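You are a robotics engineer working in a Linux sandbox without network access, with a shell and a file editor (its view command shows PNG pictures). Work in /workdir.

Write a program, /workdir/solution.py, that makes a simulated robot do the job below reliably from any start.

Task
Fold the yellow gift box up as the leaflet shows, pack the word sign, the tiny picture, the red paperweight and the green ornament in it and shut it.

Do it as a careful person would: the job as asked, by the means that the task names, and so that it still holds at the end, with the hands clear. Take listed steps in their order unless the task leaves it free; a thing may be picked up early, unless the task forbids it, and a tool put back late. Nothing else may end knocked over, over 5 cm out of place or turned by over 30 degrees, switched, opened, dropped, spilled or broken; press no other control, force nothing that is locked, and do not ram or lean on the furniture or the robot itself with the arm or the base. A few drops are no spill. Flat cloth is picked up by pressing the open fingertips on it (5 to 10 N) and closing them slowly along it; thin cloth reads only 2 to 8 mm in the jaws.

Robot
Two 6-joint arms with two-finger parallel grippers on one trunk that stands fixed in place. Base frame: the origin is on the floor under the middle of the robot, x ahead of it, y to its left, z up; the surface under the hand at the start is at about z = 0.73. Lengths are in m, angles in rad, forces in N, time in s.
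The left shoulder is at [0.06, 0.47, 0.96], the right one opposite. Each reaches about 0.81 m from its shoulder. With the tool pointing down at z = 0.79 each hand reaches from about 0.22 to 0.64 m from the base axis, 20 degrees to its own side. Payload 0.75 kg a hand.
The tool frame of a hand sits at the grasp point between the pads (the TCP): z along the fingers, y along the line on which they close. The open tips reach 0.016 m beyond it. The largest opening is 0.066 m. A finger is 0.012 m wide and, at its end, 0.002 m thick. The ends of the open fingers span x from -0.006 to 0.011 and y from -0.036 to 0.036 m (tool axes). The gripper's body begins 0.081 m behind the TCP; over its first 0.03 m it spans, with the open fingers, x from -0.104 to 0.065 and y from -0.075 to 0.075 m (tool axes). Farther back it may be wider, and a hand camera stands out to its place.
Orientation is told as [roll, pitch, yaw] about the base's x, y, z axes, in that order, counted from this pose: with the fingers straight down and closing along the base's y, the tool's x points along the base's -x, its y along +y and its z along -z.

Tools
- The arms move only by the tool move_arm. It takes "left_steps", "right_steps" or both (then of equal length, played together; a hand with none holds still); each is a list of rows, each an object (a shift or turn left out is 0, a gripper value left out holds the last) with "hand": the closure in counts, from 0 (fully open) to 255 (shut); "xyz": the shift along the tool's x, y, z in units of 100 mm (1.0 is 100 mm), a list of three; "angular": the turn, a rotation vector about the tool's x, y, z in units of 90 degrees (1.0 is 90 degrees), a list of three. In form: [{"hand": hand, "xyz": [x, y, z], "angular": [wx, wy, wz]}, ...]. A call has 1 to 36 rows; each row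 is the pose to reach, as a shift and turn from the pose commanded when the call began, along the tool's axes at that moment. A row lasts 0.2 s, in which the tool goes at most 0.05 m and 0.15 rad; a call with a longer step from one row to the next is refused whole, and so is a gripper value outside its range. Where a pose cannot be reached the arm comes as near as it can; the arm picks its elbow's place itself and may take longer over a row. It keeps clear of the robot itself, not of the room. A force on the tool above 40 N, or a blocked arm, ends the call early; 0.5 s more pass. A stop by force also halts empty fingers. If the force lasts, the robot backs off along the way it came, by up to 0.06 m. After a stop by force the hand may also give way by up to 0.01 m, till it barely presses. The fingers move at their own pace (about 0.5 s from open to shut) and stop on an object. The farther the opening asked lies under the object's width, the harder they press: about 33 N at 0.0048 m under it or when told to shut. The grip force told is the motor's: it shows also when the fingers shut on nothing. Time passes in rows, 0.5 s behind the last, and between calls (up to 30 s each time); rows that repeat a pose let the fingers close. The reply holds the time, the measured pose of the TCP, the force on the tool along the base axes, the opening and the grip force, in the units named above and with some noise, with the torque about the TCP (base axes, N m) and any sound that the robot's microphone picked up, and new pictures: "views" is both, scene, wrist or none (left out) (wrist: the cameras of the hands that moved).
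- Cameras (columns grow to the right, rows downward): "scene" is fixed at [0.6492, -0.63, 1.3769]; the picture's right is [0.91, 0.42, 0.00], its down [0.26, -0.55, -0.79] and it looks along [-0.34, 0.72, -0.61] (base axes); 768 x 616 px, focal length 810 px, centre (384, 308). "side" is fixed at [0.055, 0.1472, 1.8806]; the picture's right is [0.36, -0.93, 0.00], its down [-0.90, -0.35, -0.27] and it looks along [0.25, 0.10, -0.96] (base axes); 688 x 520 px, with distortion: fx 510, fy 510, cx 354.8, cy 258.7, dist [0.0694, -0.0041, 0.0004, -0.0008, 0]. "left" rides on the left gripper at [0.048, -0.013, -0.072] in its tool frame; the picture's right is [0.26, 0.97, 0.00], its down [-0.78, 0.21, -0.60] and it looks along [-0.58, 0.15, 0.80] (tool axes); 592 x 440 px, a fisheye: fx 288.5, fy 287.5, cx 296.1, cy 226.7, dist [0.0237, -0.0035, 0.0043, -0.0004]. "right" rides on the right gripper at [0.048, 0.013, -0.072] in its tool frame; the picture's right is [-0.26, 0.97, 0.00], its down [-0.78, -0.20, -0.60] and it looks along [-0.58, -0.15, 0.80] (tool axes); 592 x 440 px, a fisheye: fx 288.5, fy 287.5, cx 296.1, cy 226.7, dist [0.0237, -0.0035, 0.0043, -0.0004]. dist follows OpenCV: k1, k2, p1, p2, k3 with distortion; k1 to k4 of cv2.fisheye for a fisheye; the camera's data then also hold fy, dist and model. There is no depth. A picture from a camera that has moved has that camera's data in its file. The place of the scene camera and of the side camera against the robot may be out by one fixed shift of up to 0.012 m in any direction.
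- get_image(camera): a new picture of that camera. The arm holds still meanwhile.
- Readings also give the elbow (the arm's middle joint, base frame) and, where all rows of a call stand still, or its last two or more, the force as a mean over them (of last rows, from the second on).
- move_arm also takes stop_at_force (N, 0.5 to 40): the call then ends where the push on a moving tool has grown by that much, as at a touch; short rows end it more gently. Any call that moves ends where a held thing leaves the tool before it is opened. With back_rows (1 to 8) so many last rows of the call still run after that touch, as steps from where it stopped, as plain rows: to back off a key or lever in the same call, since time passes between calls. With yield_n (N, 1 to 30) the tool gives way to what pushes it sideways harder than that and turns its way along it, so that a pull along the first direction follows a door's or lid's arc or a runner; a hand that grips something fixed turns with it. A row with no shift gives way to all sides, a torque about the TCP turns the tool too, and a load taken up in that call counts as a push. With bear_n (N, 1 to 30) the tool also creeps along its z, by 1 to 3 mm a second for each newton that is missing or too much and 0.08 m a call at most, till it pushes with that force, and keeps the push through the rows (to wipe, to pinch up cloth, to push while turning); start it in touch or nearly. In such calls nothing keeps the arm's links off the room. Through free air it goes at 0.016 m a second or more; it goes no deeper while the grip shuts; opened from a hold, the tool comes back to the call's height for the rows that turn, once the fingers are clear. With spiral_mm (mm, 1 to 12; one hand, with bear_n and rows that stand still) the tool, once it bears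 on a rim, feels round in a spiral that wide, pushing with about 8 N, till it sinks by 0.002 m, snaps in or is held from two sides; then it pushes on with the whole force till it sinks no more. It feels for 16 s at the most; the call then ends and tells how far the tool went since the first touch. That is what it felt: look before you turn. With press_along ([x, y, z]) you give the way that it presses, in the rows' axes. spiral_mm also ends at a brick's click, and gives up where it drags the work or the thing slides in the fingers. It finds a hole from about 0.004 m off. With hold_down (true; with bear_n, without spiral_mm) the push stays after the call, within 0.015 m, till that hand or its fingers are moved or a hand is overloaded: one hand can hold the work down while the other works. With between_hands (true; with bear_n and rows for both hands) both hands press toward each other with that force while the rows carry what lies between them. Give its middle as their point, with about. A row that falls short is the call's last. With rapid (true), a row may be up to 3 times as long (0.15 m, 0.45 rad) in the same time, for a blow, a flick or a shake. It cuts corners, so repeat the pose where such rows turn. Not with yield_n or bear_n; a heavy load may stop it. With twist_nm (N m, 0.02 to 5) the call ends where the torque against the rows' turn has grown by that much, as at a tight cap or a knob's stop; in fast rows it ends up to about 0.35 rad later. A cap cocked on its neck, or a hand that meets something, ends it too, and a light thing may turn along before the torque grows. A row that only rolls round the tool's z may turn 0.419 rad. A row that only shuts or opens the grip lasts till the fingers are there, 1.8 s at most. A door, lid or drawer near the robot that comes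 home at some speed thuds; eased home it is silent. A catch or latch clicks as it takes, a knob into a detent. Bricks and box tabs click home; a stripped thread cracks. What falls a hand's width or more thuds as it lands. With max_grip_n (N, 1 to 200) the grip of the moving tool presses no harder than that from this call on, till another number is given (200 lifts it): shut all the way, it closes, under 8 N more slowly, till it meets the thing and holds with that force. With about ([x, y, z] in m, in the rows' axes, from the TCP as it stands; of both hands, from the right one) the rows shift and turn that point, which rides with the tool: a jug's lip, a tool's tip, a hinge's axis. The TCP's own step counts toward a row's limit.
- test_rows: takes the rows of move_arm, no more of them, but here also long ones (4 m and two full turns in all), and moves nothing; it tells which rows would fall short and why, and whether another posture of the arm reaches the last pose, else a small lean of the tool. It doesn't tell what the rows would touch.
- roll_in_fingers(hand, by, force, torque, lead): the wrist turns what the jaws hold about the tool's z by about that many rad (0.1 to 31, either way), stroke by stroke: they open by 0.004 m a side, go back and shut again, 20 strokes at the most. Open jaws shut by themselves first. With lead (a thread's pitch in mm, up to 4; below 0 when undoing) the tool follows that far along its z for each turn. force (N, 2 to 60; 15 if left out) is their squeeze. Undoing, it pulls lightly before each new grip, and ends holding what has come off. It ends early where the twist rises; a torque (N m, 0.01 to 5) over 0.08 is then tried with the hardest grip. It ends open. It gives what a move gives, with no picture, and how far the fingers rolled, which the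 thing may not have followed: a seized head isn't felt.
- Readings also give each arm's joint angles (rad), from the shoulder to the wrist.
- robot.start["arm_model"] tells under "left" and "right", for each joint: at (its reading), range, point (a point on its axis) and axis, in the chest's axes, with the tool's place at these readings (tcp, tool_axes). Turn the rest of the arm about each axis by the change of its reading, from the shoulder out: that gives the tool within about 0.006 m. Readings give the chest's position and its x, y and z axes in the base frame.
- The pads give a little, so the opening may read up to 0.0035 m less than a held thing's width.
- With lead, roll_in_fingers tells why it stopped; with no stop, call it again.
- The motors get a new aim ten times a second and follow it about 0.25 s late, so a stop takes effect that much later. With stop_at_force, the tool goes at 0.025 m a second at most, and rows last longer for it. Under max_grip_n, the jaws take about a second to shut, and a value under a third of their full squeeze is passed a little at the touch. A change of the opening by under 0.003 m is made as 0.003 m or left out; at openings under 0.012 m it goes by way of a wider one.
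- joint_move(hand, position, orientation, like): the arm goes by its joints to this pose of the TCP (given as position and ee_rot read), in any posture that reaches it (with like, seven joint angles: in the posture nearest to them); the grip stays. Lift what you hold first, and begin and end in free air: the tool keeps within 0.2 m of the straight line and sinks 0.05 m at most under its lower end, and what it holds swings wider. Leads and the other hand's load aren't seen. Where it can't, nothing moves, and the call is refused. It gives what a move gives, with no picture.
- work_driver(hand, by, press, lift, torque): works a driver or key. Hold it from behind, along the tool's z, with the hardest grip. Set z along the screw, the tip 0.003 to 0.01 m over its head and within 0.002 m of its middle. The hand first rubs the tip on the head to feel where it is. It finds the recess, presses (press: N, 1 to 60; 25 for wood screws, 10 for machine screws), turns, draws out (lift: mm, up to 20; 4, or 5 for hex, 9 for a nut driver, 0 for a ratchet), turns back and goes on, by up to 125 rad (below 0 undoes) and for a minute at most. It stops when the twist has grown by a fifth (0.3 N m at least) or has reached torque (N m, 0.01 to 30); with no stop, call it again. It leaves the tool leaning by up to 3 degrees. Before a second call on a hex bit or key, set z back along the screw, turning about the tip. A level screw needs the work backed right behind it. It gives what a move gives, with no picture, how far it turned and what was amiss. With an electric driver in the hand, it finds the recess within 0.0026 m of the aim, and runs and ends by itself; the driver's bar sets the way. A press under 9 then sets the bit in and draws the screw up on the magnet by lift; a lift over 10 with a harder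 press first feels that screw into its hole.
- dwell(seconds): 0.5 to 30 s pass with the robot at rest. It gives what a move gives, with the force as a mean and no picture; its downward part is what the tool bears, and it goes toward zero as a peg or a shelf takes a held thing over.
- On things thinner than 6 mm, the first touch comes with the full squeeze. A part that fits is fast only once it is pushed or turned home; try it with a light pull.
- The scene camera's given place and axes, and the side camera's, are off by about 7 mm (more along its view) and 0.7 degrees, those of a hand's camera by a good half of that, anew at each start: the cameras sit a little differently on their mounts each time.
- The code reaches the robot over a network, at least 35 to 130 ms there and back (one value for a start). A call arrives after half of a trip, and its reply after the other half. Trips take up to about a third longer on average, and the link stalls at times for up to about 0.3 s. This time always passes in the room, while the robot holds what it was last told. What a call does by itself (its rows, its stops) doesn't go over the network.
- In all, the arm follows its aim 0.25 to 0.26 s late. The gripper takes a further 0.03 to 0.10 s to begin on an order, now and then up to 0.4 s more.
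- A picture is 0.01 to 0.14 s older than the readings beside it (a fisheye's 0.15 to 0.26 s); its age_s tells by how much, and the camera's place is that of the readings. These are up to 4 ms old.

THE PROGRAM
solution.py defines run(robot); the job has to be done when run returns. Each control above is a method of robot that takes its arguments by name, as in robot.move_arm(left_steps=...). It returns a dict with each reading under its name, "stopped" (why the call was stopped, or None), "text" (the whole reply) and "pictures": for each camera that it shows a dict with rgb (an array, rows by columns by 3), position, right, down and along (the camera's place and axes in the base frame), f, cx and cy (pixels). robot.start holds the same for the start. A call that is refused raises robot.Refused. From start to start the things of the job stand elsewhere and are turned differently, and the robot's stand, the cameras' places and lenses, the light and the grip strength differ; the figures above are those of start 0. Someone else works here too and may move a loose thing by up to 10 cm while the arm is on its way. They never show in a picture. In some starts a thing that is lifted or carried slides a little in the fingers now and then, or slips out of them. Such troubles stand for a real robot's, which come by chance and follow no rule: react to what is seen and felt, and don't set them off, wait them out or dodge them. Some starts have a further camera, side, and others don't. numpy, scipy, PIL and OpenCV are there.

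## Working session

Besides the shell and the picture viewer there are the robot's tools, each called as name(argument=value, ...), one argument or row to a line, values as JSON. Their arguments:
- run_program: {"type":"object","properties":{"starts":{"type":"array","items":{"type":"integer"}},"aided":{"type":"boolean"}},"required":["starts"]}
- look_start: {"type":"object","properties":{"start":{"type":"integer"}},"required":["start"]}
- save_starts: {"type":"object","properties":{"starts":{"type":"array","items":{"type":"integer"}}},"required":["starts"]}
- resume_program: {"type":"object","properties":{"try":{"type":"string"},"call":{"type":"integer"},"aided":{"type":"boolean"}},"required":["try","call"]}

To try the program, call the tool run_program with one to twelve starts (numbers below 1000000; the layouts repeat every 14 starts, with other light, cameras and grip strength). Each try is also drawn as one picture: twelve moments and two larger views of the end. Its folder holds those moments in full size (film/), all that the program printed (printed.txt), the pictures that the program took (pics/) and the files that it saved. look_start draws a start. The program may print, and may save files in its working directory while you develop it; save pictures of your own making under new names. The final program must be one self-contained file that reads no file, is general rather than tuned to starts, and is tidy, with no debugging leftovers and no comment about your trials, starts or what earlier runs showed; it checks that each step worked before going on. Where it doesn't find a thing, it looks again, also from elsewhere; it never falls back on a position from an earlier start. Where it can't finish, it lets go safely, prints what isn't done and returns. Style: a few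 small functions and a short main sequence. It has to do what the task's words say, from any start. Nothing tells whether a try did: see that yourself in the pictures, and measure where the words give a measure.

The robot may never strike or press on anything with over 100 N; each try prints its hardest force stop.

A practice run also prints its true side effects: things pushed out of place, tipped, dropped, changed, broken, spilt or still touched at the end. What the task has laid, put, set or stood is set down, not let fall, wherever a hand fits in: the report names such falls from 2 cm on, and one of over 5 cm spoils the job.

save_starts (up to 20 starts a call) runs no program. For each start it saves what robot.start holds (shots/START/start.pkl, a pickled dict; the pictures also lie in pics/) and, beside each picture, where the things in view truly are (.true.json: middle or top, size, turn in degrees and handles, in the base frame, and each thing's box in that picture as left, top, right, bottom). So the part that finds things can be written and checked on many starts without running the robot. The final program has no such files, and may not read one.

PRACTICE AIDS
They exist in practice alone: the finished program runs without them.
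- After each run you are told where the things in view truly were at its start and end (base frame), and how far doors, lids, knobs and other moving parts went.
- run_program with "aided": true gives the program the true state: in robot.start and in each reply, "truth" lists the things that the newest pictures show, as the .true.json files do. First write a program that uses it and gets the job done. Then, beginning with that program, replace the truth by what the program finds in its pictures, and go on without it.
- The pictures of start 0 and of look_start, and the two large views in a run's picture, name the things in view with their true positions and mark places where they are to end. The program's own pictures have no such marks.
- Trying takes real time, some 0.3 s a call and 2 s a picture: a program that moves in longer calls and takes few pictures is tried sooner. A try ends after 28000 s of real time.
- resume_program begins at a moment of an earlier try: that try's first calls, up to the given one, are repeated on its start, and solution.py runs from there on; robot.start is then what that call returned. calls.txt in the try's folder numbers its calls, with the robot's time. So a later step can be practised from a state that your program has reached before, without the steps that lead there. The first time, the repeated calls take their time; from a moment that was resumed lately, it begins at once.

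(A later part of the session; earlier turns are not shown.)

```bash
cd /workdir; cat ops.py
```

```text
from track import *
import itertools, copy
def lean(way,tilt,back=None):
    """Fingers tilted from straight down towards way."""
    way=unit(way); return aim(way*sin(tilt)-Z*cos(tilt),way if back is None else back)
def outward(arm,box,p=(0,0,0)):
    v=box.T[:3,:3].T@(box.point(p)-shoulder(arm.name)); return unit([v[0],v[1],0])
def park(g,arm): g.fly(arm,pose([0.30,-0.30*SIDE[arm.name],0.98],DOWN))
def snap(g,arm): v=View(g.picture(arm.name),arm,g.reply); prepare(v,g.arms); return v
def look(g,arm,target,height=0.2,tilt=5,swing=0,roll=0):
    """A view of a point on the table from the hand's camera, that high above it."""
    v=(target-shoulder(arm.name))*(1,1,0); R=turn(unit(v),np.radians(roll))@lean(rz(np.radians(swing))@v,tilt)
    ray=R@[-sin(18),0,cos(18)]; T=pose(target+ray*height/ray[2]-R@[0.048,0,-0.072],R)
    wrist=T[:3,3]-0.2*R[:,2]-shoulder(arm.name); far=np.hypot(*wrist[:2])
    T[:2,3]-=wrist[:2]/far*max(0,far-np.sqrt(0.575**2-wrist[2]**2))
    g.fly(arm,T,grip=0,rest=2); return snap(g,arm)
def survey(g):
    box,_=find_blank([View(p) for p in g.robot.start['pictures'].values()]); views=[]; park(g,g.right)
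    for n,arm in enumerate(g.arms):
        for i,spot in enumerate([(.25,5,0,0),(.18,0,50,15),(.17,10,-50,-15),(.16,-10+20*n,0,25),(.16,15,20,-25),(.16,0,-20,0)]):
            views.append(look(g,arm,box.point((0,30-60*n,0)),*spot))
            if n==i==0: box,_=find_blank(views,box)
            box=fit(box,views,arms=g.arms[:n+1],radii=(40,30,20,12,6,3,2) if i==0 else (20,10,5,2))
            print('(%d %.2f %.2f)'%(box.edges,box.share,box.rms),end=' ')
        print((arm.offset*1e3).round(),(arm.mount*1e3).round()); park(g,arm)
    return box
def locate(g,box,creases=(),p=(0,0,0),arm=None,**spot):
    if g.robot is None: return box
    view=look(g,arm or g.left,box.point(p),**spot); box=track(box,[view],creases)
    if creases: box=max([track(Box(box.x,box.y,box.yaw,{**box.angles,creases[0]:box.angles[creases[0]]+d}),[view],creases,(.002,.01,12)) for d in (0,-15,15)],key=lambda b:b.share)
    g.est=box
    print('  seen %.4f %.4f %.1f'%(box.x,box.y,np.degrees(box.yaw)),{c:round(box.angles[c]) for c in creases},'(%d %.2f)'%(box.edges,box.share),'true',g.info(),g.angles())
    return box
def toe(R, y=0.0):
    """The lowest point of a fingertip whose inner face is y from the middle."""
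    return np.array([-6 * np.clip(R[2, 0] * 20, -1, 1), y - 2 * np.clip(R[2, 1] * 5, -1, 1) * (y == 0), 16])
def rise(g, arm, mm=70, **options):
    T = arm.pose; g.go(arm, T, rest=0, step=6); g.go(arm, pose(Z * mm / 1000) @ T, step=20, **options)
def descend(g, arm, T, grip, way=Z):
    """Flies to above the pose and comes down to 5 mm over it."""
    above = lambda mm: pose(way * mm / 1000) @ T
    g.fly(arm, above(75), grip=grip); g.go(arm, above(20)); g.go(arm, above(5), step=5)
def bear(g, arm, poses, forces, point, **options):
    Q = arm.orders(poses, forces, point); g.play({arm: Q + Q[-1:]}, **options)
def hold(g, arm, T, point, force=20, against=np.zeros(3)):
    descend(g, arm, T, 255)
    bear(g, arm, [pose(Z * h / 1000) @ T for h in (3, 1, 0, 0, 0, 0, 0, 0)], [-Z * force * t + against * u for t, u in ((0, 0), (0, 0), (0.2, 0), (0.5, 0), (0.8, 0), (1, 0), (1, 0.5), (1, 1))], point)
def walls(box):
    P = np.vstack(box.rims()); return cKDTree(np.vstack([P[P[:, 2] > TABLE + 0.012], [0, 0, 0]]))
def distance(tree, P): return min(tree.query(P, distance_upper_bound=0.06)[0].min(), 0.06) * 1000
def holds(arm, box, spots):
    """Ways for the arm to press on one of the spots, the best first: (worth, pose, point of the finger, hull)."""
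    found = []; tree = walls(box)
    for rank, p in enumerate(spots):
        for tilt, swing, spin in itertools.product((10, 25, 40), (0, -35, 35, -70, 70), (0, -45, 45, 90)):
            R = lean(rz(np.radians(swing)) @ outward(arm, box), tilt) @ rz(np.radians(spin))
            T = box.tool((*p, CARD), R, toe(R)); P, room = sweep(arm, [T, pose(Z * 0.075) @ T])
            if room > 3: found.append((min(room, 25, 2 * distance(tree, P)) - rank - tilt / 15 - abs(swing) / 70 - abs(spin) / 90, T, toe(R), P[:len(P) // 2], (p, tilt, swing, spin)))
    return sorted(found, key=lambda h: -h[0])
def tilted(box, y, angle):
    """The move that tips the box about its line at y so that the other end rises."""
    T = box.T @ pose((0, y / 1000, 0)); return T @ pose((0, 0, 0), rx(-np.sign(y) * np.radians(angle))) @ inv(T)
def pinches(arm, box, spots, moves):
    """Ways for the arm to pinch a wall at one of the spots and move it, the best first."""
    found = []
    for (rank, (name, p)), more, flip, cant in itertools.product(enumerate(spots), (0, 8), (1, -1), (0, -20, 20, -35, 35, -50, 50)):
        if name == 'front' and more: continue
        T = pinch(box, name, p, -PANELS[name][2], flip, cant, {name: 88 + more})
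        if name == 'front': T = pose(box.way(Y * 0.0035)) @ pinch(box, name, p, Y, flip, cant, {name: 90 - more})
        P, room = sweep(arm, [M @ T for M in moves] + [T @ pose(-Z * 0.06)], 30)
        if room > 3: found.append((min(room, 25) - rank - abs(cant) / 15 - more / 3, T, None, P[:len(P) // (len(moves) + 1)], (name, p, more, flip, cant)))
    return sorted(found, key=lambda h: -h[0])
def clamp(g, arm, T, opening=46):
    descend(g, arm, T, counts(opening), -T[:3, 2]); g.go(arm, T, step=3); g.go(arm, T, grip=255, rest=3, free=False); print('  grip %.1f' % arm.opening)
def unclamp(g, arm):
    T = arm.pose; g.go(arm, T, grip=counts(30), rest=2, free=False); g.go(arm, T @ pose(-Z * 0.07))
def plan(g, box, options, spots):
    """Picks an arm, one of the options (cost, what, poses, opening) for it, and a hold for the other arm, with most room."""
    best = (0,)
    for arm, other in (g.arms, g.arms[::-1]):
        swept = [(min(room, 25) - cost, what, P) for cost, what, poses, opening in options for P, room in [sweep(arm, poses, opening)]]
        swept = sorted((s for s in swept if s[0] > best[0]), key=lambda s: -s[0])[:12]
        grips = (spots(other) if callable(spots) else holds(other, box, spots)) if swept else []
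        for worth, what, P in swept:
            tree = cKDTree(P)
            for value, T, point, H, how in grips:
                if min(worth, value) + (worth + value) / 10 <= best[0]: break
                score = min(worth, value, distance(tree, H) - 12) + (worth + value) / 10
                if score > best[0]: best = (score, arm, what, other, T, point, how)
    if len(best) == 1: raise Trouble('the hands cannot both reach the box')
    print('  plan %.0f'%best[0], best[1].name, best[2][-1], 'hold', best[6]); return best[1:6]
class Flap:
    """A flap that lies on the table, worked at one place along its crease."""
    def __init__(self, name, along, length=None):
        _, point, way, outline = PANELS[name]; self.inward = -way; self.along = np.abs(np.cross(Z, way))
        self.crease = np.array([*point, CARD / 2]) + self.along * along
        self.length = length or ((np.array(outline) - point) @ way[:2]).max()
    def out(self, angle): return Z * sin(angle) - self.inward * cos(angle)
    def under(self, angle, radius): return self.crease + self.out(angle) * radius - self.out(angle + 90) * CARD / 2
    def axes(self, tilt, cant, flip): return lean(self.inward, tilt, self.along * flip) @ ry(np.radians(cant))
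def lift_pose(box, flap, R, angle, opening=66, out=0):
    point = np.array([0, -opening / 2 * np.sign(R[:, 1] @ flap.inward), 16])
    return box.tool(flap.under(angle, flap.length + out), R, point), point
def lift(g, arm, box, flap, R, least, most):
    """Raises a flat flap by its edge: the closing finger finds the edge, the arm presses on it and takes it up by friction."""
    start, point = lift_pose(box, flap, R, 0, out=4)
    descend(g, arm, start, 0); bear(g, arm, [pose(Z * h / 1000) @ start for h in (3, 1, 0, -1)], [-Z * f for f in (0, 0, 1, 3)], point)
    def where(t):
        p=box.place(arm,point*(1,arm.opening/66,1))-flap.crease; u=-p@flap.inward
        print(t,'r%.1f z%.1f a%.0f o%.0f F%s'%(np.hypot(u,p[2])-flap.length,p[2]+1.5,np.degrees(np.arctan2(p[2]+1.5,u)),arm.opening,(-np.array([box.way(flap.inward),Z])@arm.force).round()),end=';'); return p
    where('  down'); floor = box.place(arm, point)[2]
    arm.grip = 255; bear(g, arm, [pose(-Z / 1000) @ start] * 10, [-Z * 3] * 10, point, max_grip_n=4.5); where('  seat')
    opening = arm.opening; seat = box.place(arm, point * (1, opening / 66, 1)); nominal, flap = flap, copy.copy(flap); arm.goal = arm.q; shift = np.zeros(3)
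    flap.crease = flap.crease + (*seat[:2], floor) - flap.under(0, flap.length); held = 0
    for angles, seconds in ((np.r_[0, 0, 0:8.1:1], 0), (np.r_[9.5:14.1:1.5], 10), (np.r_[16:21:2], 10), (np.r_[22:27:2], 5), (np.r_[29:36:3], 0)):
        path = [lift_pose(box, flap, R, a, opening) for a in angles]
        bear(g, arm, [T for T, _ in path], [box.way(flap.out(a + 90) * (min(a, 20) / 6 - 1.5) - flap.out(a) * min(least + a / 4, most)) for a in angles], path[0][1])
        if seconds: g.wait(seconds)
        where('  up')
        if opening - arm.opening > 22: break
        held = angles[-1]; edge = box.place(arm, point * (1, arm.opening / 66, 1)); shift = flap.inward * (flap.inward @ (edge - nominal.under(held, flap.length)))
    T = arm.pose; g.go(arm, T, grip=0, rest=2, free=False, max_grip_n=200)
    g.go(arm, pose(box.way(-flap.inward * 0.012)) @ T, step=8); rise(g, arm, 40, views='wrist'); print('->',g.angles(),g.info())
    return held, shift
def side_path(flap):
    """Where the fingertip goes to push a side wall up and far over, and the force that it needs."""
    return [(np.maximum(flap.under(a, flap.length) - flap.out(max(a, 72)) * min(10, 5 + a / 12), (-999, -999, 0.8)),
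             flap.out(a + 90) * np.interp(a, (0, 80, 130, 152), (0, 4, 5, 10)) + flap.inward * np.interp(a, (30, 80), (6, 0))) for a in np.r_[7, 7, 12:153:10]]
def front_path(flap):
    """Where the fingertip goes to stand the front wall up, and the force that it needs."""
    edge = [(flap.under(a, flap.length) - Z * min(10, 6 + a / 5), flap.inward * 4) for a in np.r_[5, 5, 8:24:3]]
    return edge + [(flap.crease - flap.inward * d + Z * 24, flap.inward * np.interp(d, (1.5, 30), (7, 3))) for d in np.linspace(68, 1.5, 11)]
def fold_poses(box, flap, R, path): 
    point = toe(R, -18 * np.sign(R[:, 1] @ flap.inward)); return [box.tool(p, R, point) for p, _ in path(flap)], point
def fold(g, arm, box, flap, R, path, seconds):
    """Gets a finger under a raised flap, pushes it over and holds it there so that the crease sets."""
    poses, point = fold_poses(box, flap, R, path); start = pose(box.way(-flap.inward * 0.008)) @ poses[0]; forces = [box.way(f) for _, f in path(flap)]
    descend(g, arm, start, counts(36)); g.go(arm, start, step=3, free=False)
    bear(g, arm, [blend(start, poses[0], 0.5), poses[0]] + poses, [np.zeros(3), forces[0] / 3] + forces, point)
    print('  folded',(box.place(arm,point)-apply(inv(box.T)@poses[-1],point/1000)*1000).round(1),end=' '); g.wait(seconds); g.see(arm.name); print(g.angles(),end=' ')
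    back = pose(box.way(Z * 0.008 - flap.inward * 0.03)) @ poses[-1]
    g.go(arm, back, pose(Z * 0.07) @ back, step=10, views='wrist'); print('->',g.angles(),g.info())
def plan_flap(g, box, name, places, spots, path, length=None):
    options = []
    for (rank, (first, then)), flip in itertools.product(enumerate(places), (1, -1)):
        lifted, pushed = Flap(name, first, length), Flap(name, then, length); R = lifted.axes(7, 0, flip)
        up = [lift_pose(box, lifted, R, a, 50)[0] for a in (0, 35)]; over = fold_poses(box, pushed, R, path)[0]
        options.append((rank, (lifted, pushed, R, (first, then, flip)), up + over[::4] + over[-1:], 45))
    return plan(g, box, options, spots)
def raise_flap(g, box, name, places, spots, path, force=(6, 9), length=None):
    arm, (lifted, pushed, R, _), other, T, point = plan_flap(g, box, name, places, spots, path, length)
    park(g, arm); hold(g, other, T, point, 22, against=box.way(-lifted.inward * 5)); print('  holder', other.force)
    held = 0
    for _ in range(3):
        held, shift = lift(g, arm, box, lifted, R, force[0], force[int(held < 14)]); print('  held',held,shift.round(1))
        box = Box(*box.point(shift)[:2], box.yaw, box.angles)
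        if held > 25 or g.robot is None: break
    fold(g, arm, box, pushed, R, path, 20); park(g, arm); rise(g, other); park(g, other)
def pinch(box, name, spot, into, flip, cant, angles):
    """The tool's pose with the fingertips at a spot of a panel, entered along into, at these crease angles."""
    M = folded({**box.angles, **angles})[name]
    return box.tool(apply(M, (*spot, CARD / 2)), M[:3, :3] @ aim(into, np.cross(into, Z) * flip) @ ry(np.radians(cant)))
def ear_path(box, name, R):
    side = PANELS[name][0]; s = side[1]; end = np.sign(PANELS[name][2][1])
    first = box.angles.get(name, 0); steps = [(first, 24), (first, 12)] + [(a, 3) for a in np.linspace(first, 130, 15)]; places = [folded({side: min(90, box.angles[side] + 4), name: a})[name] for a, _ in steps]
    return [box.tool(apply(M, (97 * s, 101 * end, -off)), R) for M, (_, off) in zip(places, steps)], [box.way(M[:3, 2]) * max(a, 0) / 80 for M, (a, _) in zip(places, steps)]
def plan_ear(g, box, name):
    options = []; s = name[1]; end = np.sign(PANELS[name][2][1])
    for swing, tilt, spin in itertools.product((0, -20, 20, -35), (40, 30, 50), (0, 180)):
        R = lean(rz(np.radians(swing * s * end)) @ Y * -end, tilt) @ rz(np.radians(spin))
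        options.append((abs(tilt - 40) / 5 + abs(swing) / 5, (R, (swing, tilt, spin)), ear_path(box, name, R)[0][::8], 0))
    return plan(g, box, options, [(0, -20 * end), (-35 * s, -20 * end), (0, -45 * end), (-35 * s, -45 * end), (0, 10 * end)])
def fold_ear(g, box, name):
    arm, (R, _), other, T, point = plan_ear(g, box, name); park(g, arm); hold(g, other, T, point, 18)
    poses, forces = ear_path(box, name, R); descend(g, arm, poses[0], 255, -poses[0][:3, 2]); g.go(arm, poses[0], step=3)
    bear(g, arm, poses[:8], forces[:8], TIP); g.see(arm.name); print('  ',g.angles(),end=' ')
    bear(g, arm, poses[8:], forces[8:], TIP); g.wait(10); g.see(arm.name); print('  ',g.angles(),end=' ')
    g.go(arm, *poses[-2:-8:-1], step=8, rest=0); rise(g, arm, 50, views='wrist'); print('->',g.angles(),g.info()); park(g, arm); rise(g, other); park(g, other)
STAND = [(100, 3), (72, 3), (69, 9), (65, 15), (58, 22), (48, 27), (36, 29), (24, 29), (14, 28), (7, 27), (2.5, 27), (2.5, 27)]
ROLL = [(-140, 42, 60, 0, 0), (-122, 52, 60, 0, 0), (-106, 62, 60, 1, 0), (-92, 69, 60, 2, 0), (-78, 72, 60, 3, 0), (-65, 72, 60, 3, 1), (-53, 68, 60, 3, 2), (-44, 61, 60, 3, 3), (-38, 52, 60, 2, 4),
        (-36, 44, 60, 1, 5), (-36, 37, 56, 0, 6), (-38, 31, 48, 0, 6), (-42, 25, 38, 0, 6), (-47, 20, 30, 0, 5), (-53, 17, 22, 0, 4), (-59, 16, 15, 0, 2), (-62, 16, 10, 0, 1)]
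def roll_path(box, x, flip, tilt):
    """The tool's poses while the leading finger rolls the inner wall over and down and the other one backs the front wall."""
< truncated lines 184-228 >
...:
    options = []
    for swing, tilt, spin in itertools.product((-30, -50, -70), (45, 35), (0, 180)):
        R = lean(rz(np.radians(swing)) @ X, tilt) @ rz(np.radians(spin)); arc = [(-125, 135, 2), (-98, 135, 2)] + [(-98 + a / 12, 135 - a / 10, a) for a in range(9, 109, 9)]
        poses = [box.tool((x, 70.6 + r * cos(a), r * sin(a)), R, toe(R)) for x, r, a in arc]
        options.append((abs(swing + 30) / 10 + (45 - tilt) / 3 + spin / 90, (poses, (swing, tilt, spin)), poses[::3] + poses[-1:], 0))
    return plan(g, box, options, front_holds(box, [np.eye(4), tilted(box, -72, 15)]))
def raise_lid(g, box):
    arm, (poses, _), other, T, _ = plan_lid(g, box); park(g, arm); clamp(g, other, T)
    g.go(other, tilted(box, -72, 17) @ T, step=5, free=False)
    descend(g, arm, poses[0], 255, -poses[0][:3, 2]); g.go(arm, *poses[:2], step=5, free=False, views='wrist'); print(g.angles(),g.info())
    g.go(other, T, step=5, free=False); bear(g, other, [T] * 3, [-Z * f for f in (4, 8, 12)], TIP)
    g.go(arm, *poses[2:], free=False); g.wait(10); g.see(arm.name); print(g.angles(),g.info())
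    g.go(arm, *poses[-2:-7:-1], rest=0); g.go(arm, poses[-6] @ pose(-Z * 0.08), views='wrist'); print('->',g.angles(),g.info()); park(g, arm); unclamp(g, other); park(g, other)
def plan_flap_turn(g, box, name, most=120, cants=(25, 35)):
    _, crease, way, _ = PANELS[name]; options = []; s = way[0]
    for cant, flip, lower in itertools.product(cants if s else (0, 20, -20, 35), (1, -1), (0, -15, 15, 30)):
        spot, into = ((103 * s, 210), (-s * sin(cant), -cos(cant), 0)) if s else ((0, 257), (sin(cant), -cos(cant), 0))
        turns = [pinch(box, name, spot, into, flip, 0, {name: a, 'back': box.angles['back'] - lower * min(a, 60) / 60}) for a in np.linspace(0, most, 16)]
        options.append((abs(cant - cants[0] * abs(s)) / 5 + abs(lower) / 5, (turns, (cant, flip, lower)), [turns[0] @ pose(-Z * 0.06)] + turns[::3], 20))
    return plan(g, box, options, front_holds(box, [np.eye(4)]))
def turn_flap(g, box, name, most=120, cants=(25, 35)):
    arm, (turns, _), other, T, _ = plan_flap_turn(g, box, name, most, cants); park(g, arm); clamp(g, other, T); bear(g, other, [T] * 3, [-Z * f for f in (4, 8, 12)], TIP)
    new = locate(g, box, ['back', 'lid'], (0, 120, 60), height=.22); M = lambda b: b.T @ np.diag([1e-3, 1e-3, 1e-3, 1]) @ folded(b.angles)['lid']; turns = [M(new) @ inv(M(box)) @ T for T in turns]
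    clamp(g, arm, turns[0], 66); g.go(arm, *turns[1:], free=False)
    g.wait(10); g.see(arm.name); print('  %.1f'%arm.opening,g.angles(),g.info())
    g.go(arm, *turns[-2:int(len(turns)*.55):-1], free=False); unclamp(g, arm); g.see(arm.name); print('->',g.angles(),g.info()); park(g, arm); unclamp(g, other); park(g, other)
def iron_tuck(g, box):
    M = folded(box.angles)['lid']; options = []; steps = [(d, 30) for d in np.linspace(22, -34, 9)] + [(-35, 20), (-35, 11)]
    for cant, flip in itertools.product((0, 15, -15, 30), (1, -1)):
        into = np.array([sin(cant), -cos(cant), 0]); R = M[:3, :3] @ aim(into, np.cross(into, Z) * flip)
        poses = [box.tool(apply(M, (0, 241 + d, o / 2 - np.interp(d, (-25, -5), (1.5, 8)))), R) for d, o in steps]
        options.append((abs(cant) / 5, (poses, (cant, flip)), [poses[0] @ pose(-Z * 0.07)] + poses[::5], 30))
    arm, (poses, _), other, T, _ = plan(g, box, options, front_holds(box, [np.eye(4)])); park(g, arm); clamp(g, other, T); bear(g, other, [T] * 3, [-Z * f for f in (4, 8, 12)], TIP)
    way = box.way(M[:3, 1]); descend(g, arm, poses[0], counts(30), -poses[0][:3, 2]); g.go(arm, poses[0], step=3,views='wrist'); print(g.angles(),g.info(),arm.opening)
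    Q = arm.orders(poses, [-way * f for f in (0, 1, 2, 4, 4, 4, 4, 3, 2, 1, 0)]); g.play({arm: Q[:9] + Q[8:9]}, views='wrist'); print(g.angles(),g.info(),arm.opening)
    arm.grip = counts(steps[-1][1]); g.play({arm: Q[9:] + Q[-1:] * 2}); g.wait(10); g.see(arm.name); print(g.angles(),g.info(),arm.opening)
    g.go(arm, poses[8], grip=counts(45), free=False, rest=2); g.go(arm, poses[0] @ pose(-Z * 0.05), views='wrist'); print('->',g.angles(),g.info()); park(g, arm); unclamp(g, other); park(g, other)
def iron_path(box, name, cant, flip):
    parent, crease, way, _ = PANELS[name]; M = folded(box.angles)[parent]; s = name[1]
    up, depth, steps = (Y, 205, [(d, 28) for d in np.linspace(34, -25, 9)] + [(-26, 18), (-26, 13)]) if parent == 'lid' else (X * s, 102, [(d, 32) for d in np.linspace(34, -28, 9)] + [(-29, 25), (-29, 20)])
    into = -up * cos(cant) - way * sin(cant); R = M[:3, :3] @ aim(into, np.cross(into, Z) * flip)
    return [box.tool(apply(M, np.r_[crease, o / 2 - np.interp(d, (-25, -5), (1.5, 7))] + way * d + up * depth), R) for d, o in steps], steps
def plan_iron(g, box, name, spots):
    options = []
    for cant, flip in itertools.product((15, 0, 30, -15, 45), (1, -1)):
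        poses, steps = iron_path(box, name, cant, flip)
        options.append((abs(cant - 15) / 5, (poses, steps, (cant, flip)), [poses[0] @ pose(-Z * 0.07)] + poses[::5], 28))
    return plan(g, box, options, spots)
def iron(g, box, name, spots, force=4):
    arm, (poses, steps, _), other, T, point = plan_iron(g, box, name, spots); park(g, arm); hold(g, other, T, point, 20); way = box.way(folded(box.angles)[PANELS[name][0]][:3, :3] @ PANELS[name][2])
    descend(g, arm, poses[0], counts(steps[0][1]), -poses[0][:3, 2]); g.go(arm, poses[0], step=3)
    Q = arm.orders(poses, [-way * f * force / 4 for f in (0, 0, 1, 2, 4, 4, 4, 3, 2, 1, 0)]); g.play({arm: Q[:9] + Q[8:9]}, views='wrist'); print(g.angles(),g.info(),arm.opening)
    arm.grip = counts(steps[-1][1]); g.play({arm: Q[9:] + Q[-1:] * 2}); g.wait(10); g.see(arm.name); print(g.angles(),g.info(),arm.opening)
    g.go(arm, poses[8], grip=counts(36), free=False, rest=2); g.go(arm, *poses[7:2:-1], rest=0); g.go(arm, poses[3] @ pose(-Z * 0.09), views='wrist'); print('->',g.angles(),g.info()); park(g, arm); rise(g, other); park(g, other)
def shift(g, box, goal, spots):
    moves = [blend(box.T, goal.T, t) @ inv(box.T) for t in np.linspace(0, 1, 5)]
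    ways = [(h[0], arm, h[1], h[4]) for arm in g.arms for h in pinches(arm, box, spots, moves)[:1]]
    _, arm, T, how = max(ways, key=lambda w: w[0]); print('  shift', arm.name, how); clamp(g, arm, T)
    g.go(arm, *[pose(Z * 0.002) @ M @ T for M in moves], moves[-1] @ T, step=10, free=False); unclamp(g, arm); park(g, arm)
    return Box(goal.x, goal.y, goal.yaw, box.angles)
def tell(g, box):
    for k,n in (('back','back wall'),('lid','lid')): box.angles[k]=g.truth[n]['now']
    if g.robot is None: box.angles.update(back=45,lid=-4)


def mash_path(box, name, most):
    """Where the fingertip goes, and with what force, to press the lid down by a standing flap's edge and fold that flap far over."""
    flap = Flap(name, 0 if name == 'tuck' else 190); first = box.angles[name]; path = []
    for share, a, lift, press in [(1, first, 25, 0), (1, first, 8, 0)] + [(s, first, 0, 1) for s in np.linspace(1, 0, 5)] + [(0, first, 0, 4)] + [(0, a, 0, np.interp(a, (100, 125, 160), (8, 3, 0))) for a in np.linspace(first, most, 13)]:
        slope = max(148 - a, 0); radius = flap.length - 9 * cos(slope); tip = flap.under(a, radius) - flap.out(a + 90) * 9 * sin(slope) + Z * lift
        path.append((apply(folded({c: share * box.angles[c] for c in ('back', 'lid')})['lid'], tip), flap.out(a + 90) * min(150, 5 * (a - first)) / radius - flap.out(a) * press))
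    return path
def mash(g, box, name, most):
    options = []; way = PANELS[name][2]
    for tilt, swing, spin in itertools.product((38, 30), (0, 30, -30), (0, 90, -90, 180)):
        R = lean(rz(np.radians(swing)) @ way, tilt) @ rz(np.radians(spin))
        options.append((abs(tilt - 38) / 4 + abs(swing) / 8, (R, (tilt, swing, spin)), [box.tool(p, R, toe(R)) for p, _ in mash_path(box, name, most)[::4]], 0))
    arm, (R, _), other, T, _ = plan(g, box, options, front_holds(box, [np.eye(4)]))
    if other.grip < 255: park(g, arm); clamp(g, other, T); bear(g, other, [T] * 3, [-Z * f for f in (4, 8, 12)], TIP)
    box = locate(g, box, ['back', 'lid'], (0, 140, 30), height=.22); path = mash_path(box, name, most); poses = [box.tool(p, R, toe(R)) for p, _ in path]; forces = [box.way(F) for _, F in path]
    descend(g, arm, poses[0], 255); bear(g, arm, poses[:9], forces[:9], toe(R), views='wrist'); print(g.angles(), g.info())
    bear(g, arm, poses[9:], forces[9:], toe(R)); g.wait(10); g.see(arm.name); print(g.angles(), g.info(), (box.place(arm, toe(R)) - path[-1][0]).round(1))
    g.go(arm, *poses[-3:7:-2], pose(Z * 0.09) @ poses[8], step=10, views='wrist'); print('->', g.angles(), g.info())
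    return box
def shut_path(box):
    """Where the fingertip goes to get under the lid's left edge, swing the lid up and over, and press it down."""
    back, lid = box.angles['back'], max(box.angles['lid'], -5); on = lambda b, l, x, off: apply(folded({'back': b, 'lid': l})['lid'], (x, 215, -off))
    under = [on(back, lid, x, 0) * (1, 1, 0) + Z * 3 for x in (-110, -68)]
    swing = [on(b, min(lid, 0), -68, np.interp(b, (20, 90), (14, 8))) for b in np.linspace(back + 10, 90, 8)] + [on(88, l, x, 0) for l, x in ((5, -55), (13, -42), (21, -35), (29, -35), (35, -35))]
    return under, swing, [swing[-1] * (1, 1, 0) + Z * z for z in np.linspace(swing[-1][2] - 5, 76, 7)]
def plan_swing(g, box):
    options = []
    for swing, tilt, spin in itertools.product((-20, -40, 0), (45, 35), (0, 180)):
        R = lean(rz(np.radians(swing)) @ X, tilt) @ rz(np.radians(spin))
        options.append((abs(swing + 20) / 10 + (45 - tilt) / 3 + spin / 90, (R, (swing, tilt, spin)), [box.tool(p, R, toe(R)) for p in sum(shut_path(box), [])[::-2]], 0))
    return plan(g, box, options, lambda arm: [h for h in pinches(arm, box, [('front', (52, -97))], [np.eye(4)]) if -0.7 < box.way(X) @ h[1][:3, 2] < -0.5])
def swing_lid(g, box):
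    arm, (R, _), other, T, _ = plan_swing(g, box)
    park(g, arm); clamp(g, other, T); bear(g, other, [T] * 3, [-Z * f for f in (4, 8, 12)], TIP)
    box = locate(g, box, ['back', 'lid'], (0, 120, 30), height=.22)
    under, swing, down = ([box.tool(p, R, toe(R)) for p in part] for part in shut_path(box))
    descend(g, arm, under[0], 255); g.go(arm, *under, step=6, free=False); g.go(arm, *swing[:8], free=False, rest=0)
    g.go(arm, *swing[8:11], step=8, free=False); g.wait(8); g.go(arm, *swing[9:2:-1], free=False, rest=0); g.go(arm, swing[3] @ pose(-Z * 0.07)); park(g, arm); unclamp(g, other); park(g, other)
    box.angles.update(back=52, lid=10); return locate(g, box, ['back', 'lid'], (0, 60, 60), height=.24)
def plan_lower(g, box):
    on = lambda b, l, off=0: apply(folded({'back': b, 'lid': l})['lid'], (-10, 182, -off)); b, l = box.angles['back'], box.angles['lid']
    path = [on(b, l, 35), on(b, l, 8)] + [on(a, l) for a in np.linspace(b + 5, 90, 4)] + [on(90, a) for a in np.linspace(l + 8, 64, 7)]; options = []; blocks = []
    for tilt, swing, spin in itertools.product((45, 52), (0, 25, 45), (0, 180)):
        R = lean(rz(np.radians(swing)) @ -Y, tilt) @ rz(np.radians(spin)); poses = [box.tool(p, R, toe(R)) for p in path]
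        options.append((swing / 10 + (tilt - 45) / 3 + spin / 90, (poses, (tilt, swing, spin)), poses[::3], 0))
    for tilt, cant, spin in itertools.product((35, 28), (0, 20), (0, 180)):
        R = ry(np.radians(cant)) @ lean(Y, tilt) @ rz(np.radians(spin)); T = box.tool((-5, -78, 26), R); P, room = sweep(g.right, [T, pose(box.way(-Y * 0.015)) @ T @ pose(-Z * 0.07)], 50)
        if room > 3: blocks.append((min(room, 25) - cant / 10 - (35 - tilt) / 3, T, TIP, P[:len(P) // 2], (tilt, cant, spin)))
    return plan(g, box, options, lambda arm: sorted(blocks, key=lambda h: -h[0]) if arm is g.right else [])
def lower_lid(g, box):
    arm, (poses, _), other, T, _ = plan_lower(g, box); clear = pose(box.way(-Y * 0.015)) @ T; park(g, arm)
    descend(g, other, clear, counts(50), -T[:3, 2]); g.go(other, clear, T, step=5, free=False)
    descend(g, arm, poses[0], 255, -poses[0][:3, 2]); g.go(arm, *poses[:6], step=10, free=False); print(g.see(), g.info()); g.go(arm, *poses[6:], step=8, free=False); print(g.see(), g.info())
    g.go(other, clear, clear @ pose(-Z * 0.07)); print(g.see(), g.info()); box.angles.update(back=89, lid=62); return box
def plan_tuck(g, box):
    options = []; backs = []
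    for x, tilt, cant in itertools.product((20, 35), (6, 9), (0, 10, 20)):
        R = lean(Y, tilt, X) @ ry(np.radians(cant)); at = lambda y, z, R=R, x=x: box.tool((x, y, z), R, (0, -33 * np.sign(R[1, 1]), 16))
        options.append((x / 15 + tilt - 6 + cant / 5, (at, x, (x, tilt, cant)), [at(-84, 90), at(-84, 56), at(-55, 56), at(-62, 42), at(-35, 42)], 66))
    for tilt, swing, spin in itertools.product((35, 45), (0, 30, 50), (0, 180)):
        R = lean(rz(np.radians(swing)) @ -Y, tilt) @ rz(np.radians(spin)); T = box.tool((25, 77, 26), R); P, room = sweep(g.left, [T, pose(box.way(Y * 0.02) + Z * 0.075) @ T])
        if room > 3: backs.append((min(room, 25) - swing / 10 - (tilt - 35) / 5, R, TIP, P[:len(P) // 2], (tilt, swing, spin)))
    return plan(g, box, options, lambda arm: sorted(backs, key=lambda h: -h[0]) if arm is g.left else [])
def tuck_in(g, box):
    arm, (at, x, _), other, R, _ = plan_tuck(g, box)
    def tell_(t=''): g.see(arm.name); g.see(); print(t, g.angles(), g.info(), box.place(arm, (0, -33 * np.sign(at(0,0)[:3,1]@box.way(Y)), 16)).round(), box.place(other).round())
    g.fly(arm, at(-84, 140), grip=0, rest=2)
    if g.robot: box = track(box, [snap(g, arm)], ['lid']); assert box.share>.6; print('seen',box.x,box.y,np.degrees(box.yaw),box.angles['lid'],box.share,g.info(),g.angles())
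    arm, (at, x, _), other, R, _ = plan_tuck(g, box)
    g.go(arm, at(-84, 95)); g.go(arm, at(-84, 66), step=5, free=False); tell_('on'); rise(g, other)
    back = lambda y: box.tool((x, y, 26), R); descend(g, other, back(95), 255); g.go(other, back(95), back(79), step=5, free=False); tell_('backed')
    def both(poses, forces, **options):
        g.play({arm: arm.orders(poses, [box.way(Y * f - Z * p) for f, p in forces]), other: other.orders([back(77)] * len(poses), [box.way(-Y * f) for f, _ in forces])}, **options)
    both([at(-84, 61)] + [at(y, 56) for y in np.linspace(-84, -55, 9)] + [at(-55, 56)] * 2, [(f, 2) for f in (0, 0, 0, 1, 2.5, 4, 6, 7.5, 9, 10, 10, 10)]); tell_('pushed')
    both([at(y, z) for y, z in zip(np.linspace(-56, -61, 6), np.linspace(54, 42, 6))] + [at(-61, 42)], [(f, p) for f, p in zip((10, 10, 10, 9, 7, 5, 4), (3, 4, 5, 6, 7, 8, 8))]); tell_('in')
    both([at(-64, 42)] * 3, [(2, 6), (0, 4), (0, 2)]); g.go(other, back(95), step=8, free=False); rise(g, other); park(g, other)
    g.go(arm, at(-64, 44), at(-66, 65), step=5, free=False); tell_('let go'); g.go(arm, at(-40, 65), at(-40, 52))
    bear(g, arm, [at(-40, z) for z in (49, 46, 44, 43, 42, 42)], [-Z * f for f in (1, 3, 5, 8, 10, 12)], TIP); g.wait(5); tell_('pressed')
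    rise(g, arm); tell_('off'); g.wait(30); tell_('later')
```

```bash
cd /workdir; cat pack.py
```

```text
from ops import *
from item import *
BOARD = 9
ITEMS = {'red paperweight': ((36, 36, 24), (45, -26)), 'green ornament': ((46, 46, 22), (36, 28)), 'tiny picture': ((52, 52, 19), (-22, 24)), 'word sign': ((84, 26, 22), (-21, -31))}
def solid(name, place, floor):
    l, w, h = ITEMS[name][0]; return place.point(block((-l / 2, l / 2), (-w / 2, w / 2), (floor, floor + h), 5))
def grip_pose(place, floor, spin, pitch, roll, opening):
    R = rz(np.radians(spin)) @ rx(np.radians(roll)) @ ry(np.radians(pitch)) @ DOWN
    return place.tool((0, 0, floor + 3 + opening / 2 * abs(sin(roll)) + 6 * abs(sin(pitch))), R, TIP - Z * 5 * (pitch != 0)) if 0 else place.tool((0, 0, floor + 8 + max(0, opening / 2 * abs(sin(roll)) - 2)), R, TIP - Z * 5)
def room_for(arm, T, opening, tree):
    P, room = sweep(arm, [T, pose(Z * 0.07) @ T], opening)
    return room if room < 0 else min(room, 20, 3 * distance(tree, P))
def plan_pack(g, box, name, place, others, packed):
    (l, w, h), slot = ITEMS[name]; arm = g.right; best = (0,); spins = range(0, 360, 180 if l > w else 45 if 'ornament' in name else 90)
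    goal = Frame(*box.point((*slot, 0))[:2], box.yaw); there = cKDTree(np.vstack([walls(box).data] + packed)); here = cKDTree(np.vstack([[0, 0, 0]] + others))
    for pitch in (0, 10, -10, 20, -20, 30, -30):
        picks = [(room_for(arm, T, min(66, w + 24), here) - abs(roll) / 2, T, spin, roll) for spin in spins for roll in (0, 8, -8, 16, -16, 23, -23, 30, -30) for T in [grip_pose(place, BOARD, spin, pitch, roll, w + 20)]]
        puts = [(room_for(arm, T, w + 7, there) - abs(roll) / 2, T, spin, roll) for spin in spins for roll in (0, 6, -6, 12, -12) for T in [grip_pose(goal, CARD, spin, pitch, roll, w + 7)]]
        a, b = (max(c, key=lambda c: c[0]) for c in (picks, puts)); score = min(a[0], b[0]) + (a[0] + b[0]) / 10 - abs(pitch) / 8
        if score > best[0]: best = (score, a[1], b[1], (pitch, a[0], a[2:], b[0], b[2:]))
    print('  plan', name, best[0], best[-1]); return best[1], best[2], goal
def true_item(g, name):
    t = g.truth[name]; return Frame(t['centre'][0] + 0.004, t['centre'][1] + 0.006, np.radians(t['yaw'] + 1.5))
def pack(g, box, names=ITEMS):
    arm = g.right; packed = []; todo = list(names)
    while todo:
        name = todo.pop(0); place = t0 = true_item(g, name); w = ITEMS[name][0][1]
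        if g.robot:
            score, place = find_item(look(g, arm, place.point((0, 0, 20)), height=0.15, tilt=20), name, (place.x, place.y), BOARD, 30)
            print('  found %.2f' % score, round((place.x - t0.x) * 1e3), round((place.y - t0.y) * 1e3), round(np.degrees(place.yaw - t0.yaw)))
        A, B, goal = plan_pack(g, box, name, place, [solid(n, true_item(g, n), BOARD) for n in todo], packed)
        descend(g, arm, A, counts(min(66, w + 24))); g.go(arm, A, step=3); g.go(arm, A, grip=255, rest=3, free=False); print('  grip %.1f' % arm.opening)
        g.go(arm, pose(Z * 0.09) @ A, views='wrist', rest=3)
        if g.robot and arm.opening < 8: todo.insert(0, name); continue
        g.fly(arm, pose(Z * 0.085) @ B, views='wrist'); g.go(arm, pose(Z * 0.02) @ B); g.go(arm, pose(Z * 0.001) @ B, step=5); held = arm.opening
        g.go(arm, B, grip=counts(w + 9), rest=2, free=False); rise(g, arm, 80, views='wrist'); packed.append(solid(name, goal, CARD))
        t = g.truth[name]; print('  ', held, (apply(inv(box.T), np.add(t['centre'], (.004, .006, 0))) * 1000).round(), t['yaw'], t['tilt'], g.info())
    park(g, arm)

def swing_lid2(g, box):
    arm, (R, _), other, T, _ = plan_swing(g, box)
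    park(g, arm); clamp(g, other, T); bear(g, other, [T] * 3, [-Z * f for f in (4, 8, 12)], TIP)
    box = locate(g, box, ['back', 'lid'], (0, 120, 30), height=.22)
    under, swing, down = ([box.tool(p, R, toe(R)) for p in part] for part in shut_path(box))
    descend(g, arm, under[0], 255); g.go(arm, *under, step=6, free=False); g.go(arm, *swing[:8], free=False, rest=0)
    g.go(arm, *swing[8:], step=8, free=False); g.wait(10); print(g.see(), g.info())
    g.go(other, T, step=3, free=False); g.go(other, T, grip=counts(20), rest=3, free=False); print(g.see(), g.info()); g.go(other, T @ pose(-Z * 0.02), pose(box.way(X * 0.06 + Z * 0.03)) @ T @ pose(-Z * 0.04)); print(g.see(), g.info())
    g.go(arm, *down, step=8, free=False); print(g.see(), g.info()); box.angles.update(back=89, lid=62); return box

class Strut:
    """A fingertip that keeps its place along one direction by pushing as hard as that takes."""
    def __init__(self, arm, point, way, most=14): self.arm, self.point, self.way, self.most, self.force = arm, np.array(point), way, most, 0.0
    def orders(self, T, extra=0, rows=3):
        self.T = T; return self.arm.orders([T] * rows, [self.way * self.force + extra] * rows, self.point)
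    def learn(self):
        _, P, A = chain(self.arm.name, self.arm.q); p = self.point / 1000; lever = np.cross(A, apply(self.arm.pose, p) - P) @ self.way
        self.lag = (apply(self.T, p) - apply(self.arm.pose, p)) @ self.way
        self.force = np.clip(self.force + 0.8 * self.lag / (lever ** 2 / STIFFNESS).sum(), 0, self.most)
def tuck_in(g, box):
    arm, (at, x, _), other, R, _ = plan_tuck(g, box); tip = (0, -33 * np.sign(at(0, 0)[:3, 1] @ box.way(Y)), 16)
    def tell_(t=''): g.see(arm.name); g.see(); print(t, g.angles(), g.info(), box.place(arm, tip).round(), box.place(other, toe(R)).round())
    g.fly(arm, at(-84, 140), grip=0, rest=2)
    if g.robot: box = track(box, [snap(g, arm)], ['lid']); assert box.share>.6; print('seen',box.x,box.y,np.degrees(box.yaw),box.angles['lid'],box.share,g.info(),g.angles())
    arm, (at, x, _), other, R, _ = plan_tuck(g, box)
    g.go(arm, at(-84, 95)); g.go(arm, at(-84, 66), step=5, free=False); rise(g, other)
    back = lambda y: box.tool((x, y, 28), R, toe(R)); descend(g, other, back(92), 255); g.go(other, back(92), back(75), step=5, free=False); tell_('backed'); g.mark('backed')
    push, stay = Strut(arm, tip, box.way(Y)), Strut(other, toe(R), box.way(-Y))
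    def both(y, z, press):
        g.play({arm: push.orders(at(y, z), -Z * press), other: stay.orders(back(72))}); push.learn(); stay.learn()
        print('  (%d %d) F %.1f %.1f lag %.1f %.1f z %.1f' % (y, z, push.force, stay.force, push.lag * 1000, stay.lag * 1000, box.place(arm, tip)[2]))
    for y in (-79, -74, -70, -67, -64, -61, -58, -56, -56): both(y, np.interp(y, (-84, -56), (62, 54)), 2)
    tell_('pushed')
    for z in (51, 48, 46, 46): both(-57, z, 4)
    tell_('in')
    for y, z, t in ((-61, 46, 0.5), (-66, 47, 0.3), (-72, 48, 0), (-78, 49, 0)):
        push.force *= t; stay.force *= t; both(y, z, 4)
    tell_('let go'); bear(g, arm, [at(-78, z) for z in (46, 43, 40, 37, 35, 35)], [-Z * f for f in (4, 5, 6, 8, 10, 12)], TIP); g.wait(5); tell_('pressed')
    g.go(other, back(92), step=8, free=False); rise(g, other); park(g, other); rise(g, arm); tell_('off'); g.wait(30); tell_('later')
def on_tuck(lid, tuck, r=16): return apply(folded({'back': 90, 'lid': lid, 'tuck': tuck})['tuck'], (0, 241 + r, 0))[1:]
def tuck_in(g, box):
    arm, (_, x, (_, _, cant)), other, R, _ = plan_tuck(g, box); tip = (0, -33 * np.sign(lean(Y, 0, X)[1, 1]), 16)
    at = lambda y, z, tilt: box.tool((x, y, z + 2), lean(Y, tilt, X) @ ry(np.radians(cant)), tip)
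    def tell_(t=''): g.see(arm.name); g.see(); print(t, g.angles(), g.info(), box.place(arm, tip).round(), box.place(other, toe(R)).round())
    g.fly(arm, at(-84, 140, 6), grip=0, rest=2)
    if g.robot: box = track(box, [snap(g, arm)], ['lid']); assert box.share>.6
    g.go(arm, at(-78, 95, 2)); g.go(arm, at(-78, 70, 2), step=5, free=False); rise(g, other)
    back = lambda y: box.tool((x, y, 28), R, toe(R)); descend(g, other, back(92), 255); g.go(other, back(92), back(73), step=5, free=False); tell_('backed'); g.mark('backed')
    push, stay = Strut(arm, tip, box.way(Y)), Strut(other, toe(R), box.way(-Y))
    def both(y, z, tilt, press):
        g.play({arm: push.orders(at(y, z, tilt), -Z * press), other: stay.orders(back(73))}); push.learn(); stay.learn()
        print('  (%d %d) F %.1f %.1f lag %.1f %.1f z %.1f' % (y, z, push.force, stay.force, push.lag * 1000, stay.lag * 1000, box.place(arm, tip)[2] - 2))
    both(-71, 68, 2, 1)
    for t, tilt in ((70, 2), (77, 2), (84, 3), (90, 4), (96, 6), (101, 8), (101, 10)): both(*on_tuck(72, t), tilt, 1)
    tell_('pushed')
    for l in (74, 76, 78, 80, 81): both(*on_tuck(l, 101), 10 - (l - 72) / 3, 2)
    tell_('in')
    y, z = on_tuck(81, 101)
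    for d, tilt, t in ((0, 3, 1), (3, 3, 0.5), (6, 2, 0), (8, 0, 0)):
        push.force *= t; stay.force *= t; both(y - d, z, tilt, 3)
    tell_('let go'); rear = (0, -tip[1], 16); down = [box.tool((x, y + 58, h), lean(Y, tilt, X) @ ry(np.radians(cant)), rear) for h, tilt in ((48, -3), (46, -6), (44, -8), (43, -8), (43, -8))]
    bear(g, arm, down, [-Z * f for f in (4, 6, 8, 10, 12)], rear); g.wait(5); tell_('pressed')
    g.go(other, back(92), step=8, free=False); rise(g, other); park(g, other); rise(g, arm); tell_('off'); g.wait(30); tell_('later')
def straddle(box, x, cant, rise, opening, tilt):
    """The tool's pose with its rear fingertip on the lid, which is that many degrees from shut; and its front fingertip."""
    R = lean(Y, tilt, X) @ ry(np.radians(cant)); rear = np.array([0, opening / 2 * np.sign(R[1, 1]), 16])
    return box.tool((x, 70.6 - 94 * cos(rise), 43.5 + 94 * sin(rise)), R, rear), rear * (1, -1, 1)
def tuck_in(g, box):
    arm, (_, x, (_, _, cant)), other, R, _ = plan_tuck(g, box); at = lambda *a: straddle(box, x, cant, *a)
    def tell_(t=''): g.see(arm.name); g.see(); print(t, g.angles(), g.info(), box.place(arm, at(0, arm.opening, 0)[1]).round(), box.place(other, toe(R)).round())
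    top = at(19, 66, 7)[0]; g.fly(arm, pose(Z * 0.075) @ top, grip=0, rest=2)
    if g.robot: box = track(box, [snap(g, arm)], ['lid']); assert box.share>.6
    top = at(19, 66, 7)[0]; g.go(arm, pose(Z * 0.03) @ top); g.go(arm, top, step=5, free=False); rise(g, other)
    back = lambda y: box.tool((x, y, 28), R, toe(R)); descend(g, other, back(92), 255); g.go(other, back(92), back(77), step=5, free=False); tell_('backed'); g.mark('backed')
    push, stay = Strut(arm, TIP, box.way(Y)), Strut(other, toe(R), box.way(-Y))
    def both(e, opening, tilt, press):
        T, tip = at(e, opening, tilt); arm.grip = counts(opening)
        g.play({arm: push.orders(T, -Z * press), other: stay.orders(back(77))}); push.learn(); stay.learn()
        print('  (%d %d) %.1f F %.1f %.1f lag %.1f %.1f' % (e, opening, arm.opening, push.force, stay.force, push.lag * 1000, stay.lag * 1000), box.place(arm, tip)[1:].round(1))
    for o in (58, 53, 48, 44, 41, 38, 38): both(19, o, 7, 1)
    tell_('pushed')
    for e in (16, 13, 11, 9, 9): both(e, 38, 26 - e, 2)
    tell_('in')
    for o, t in ((42, 0.6), (47, 0.3), (54, 0), (62, 0)):
        push.force *= t; stay.force *= t; both(9, o, np.degrees(np.arcsin(11 / o)), 4)
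    tell_('let go'); rear = at(0, 62, 0)[1] * (1, -1, 1)
    bear(g, arm, [at(e, 62, 10)[0] for e in (7, 5, 3, 1, 0, 0, 0)], [-Z * f for f in (4, 5, 6, 8, 10, 12, 12)], rear); g.wait(15); tell_('pressed')
    g.go(other, back(92), step=8, free=False); rise(g, other); park(g, other); rise(g, arm); tell_('off'); g.wait(30); tell_('later')
```

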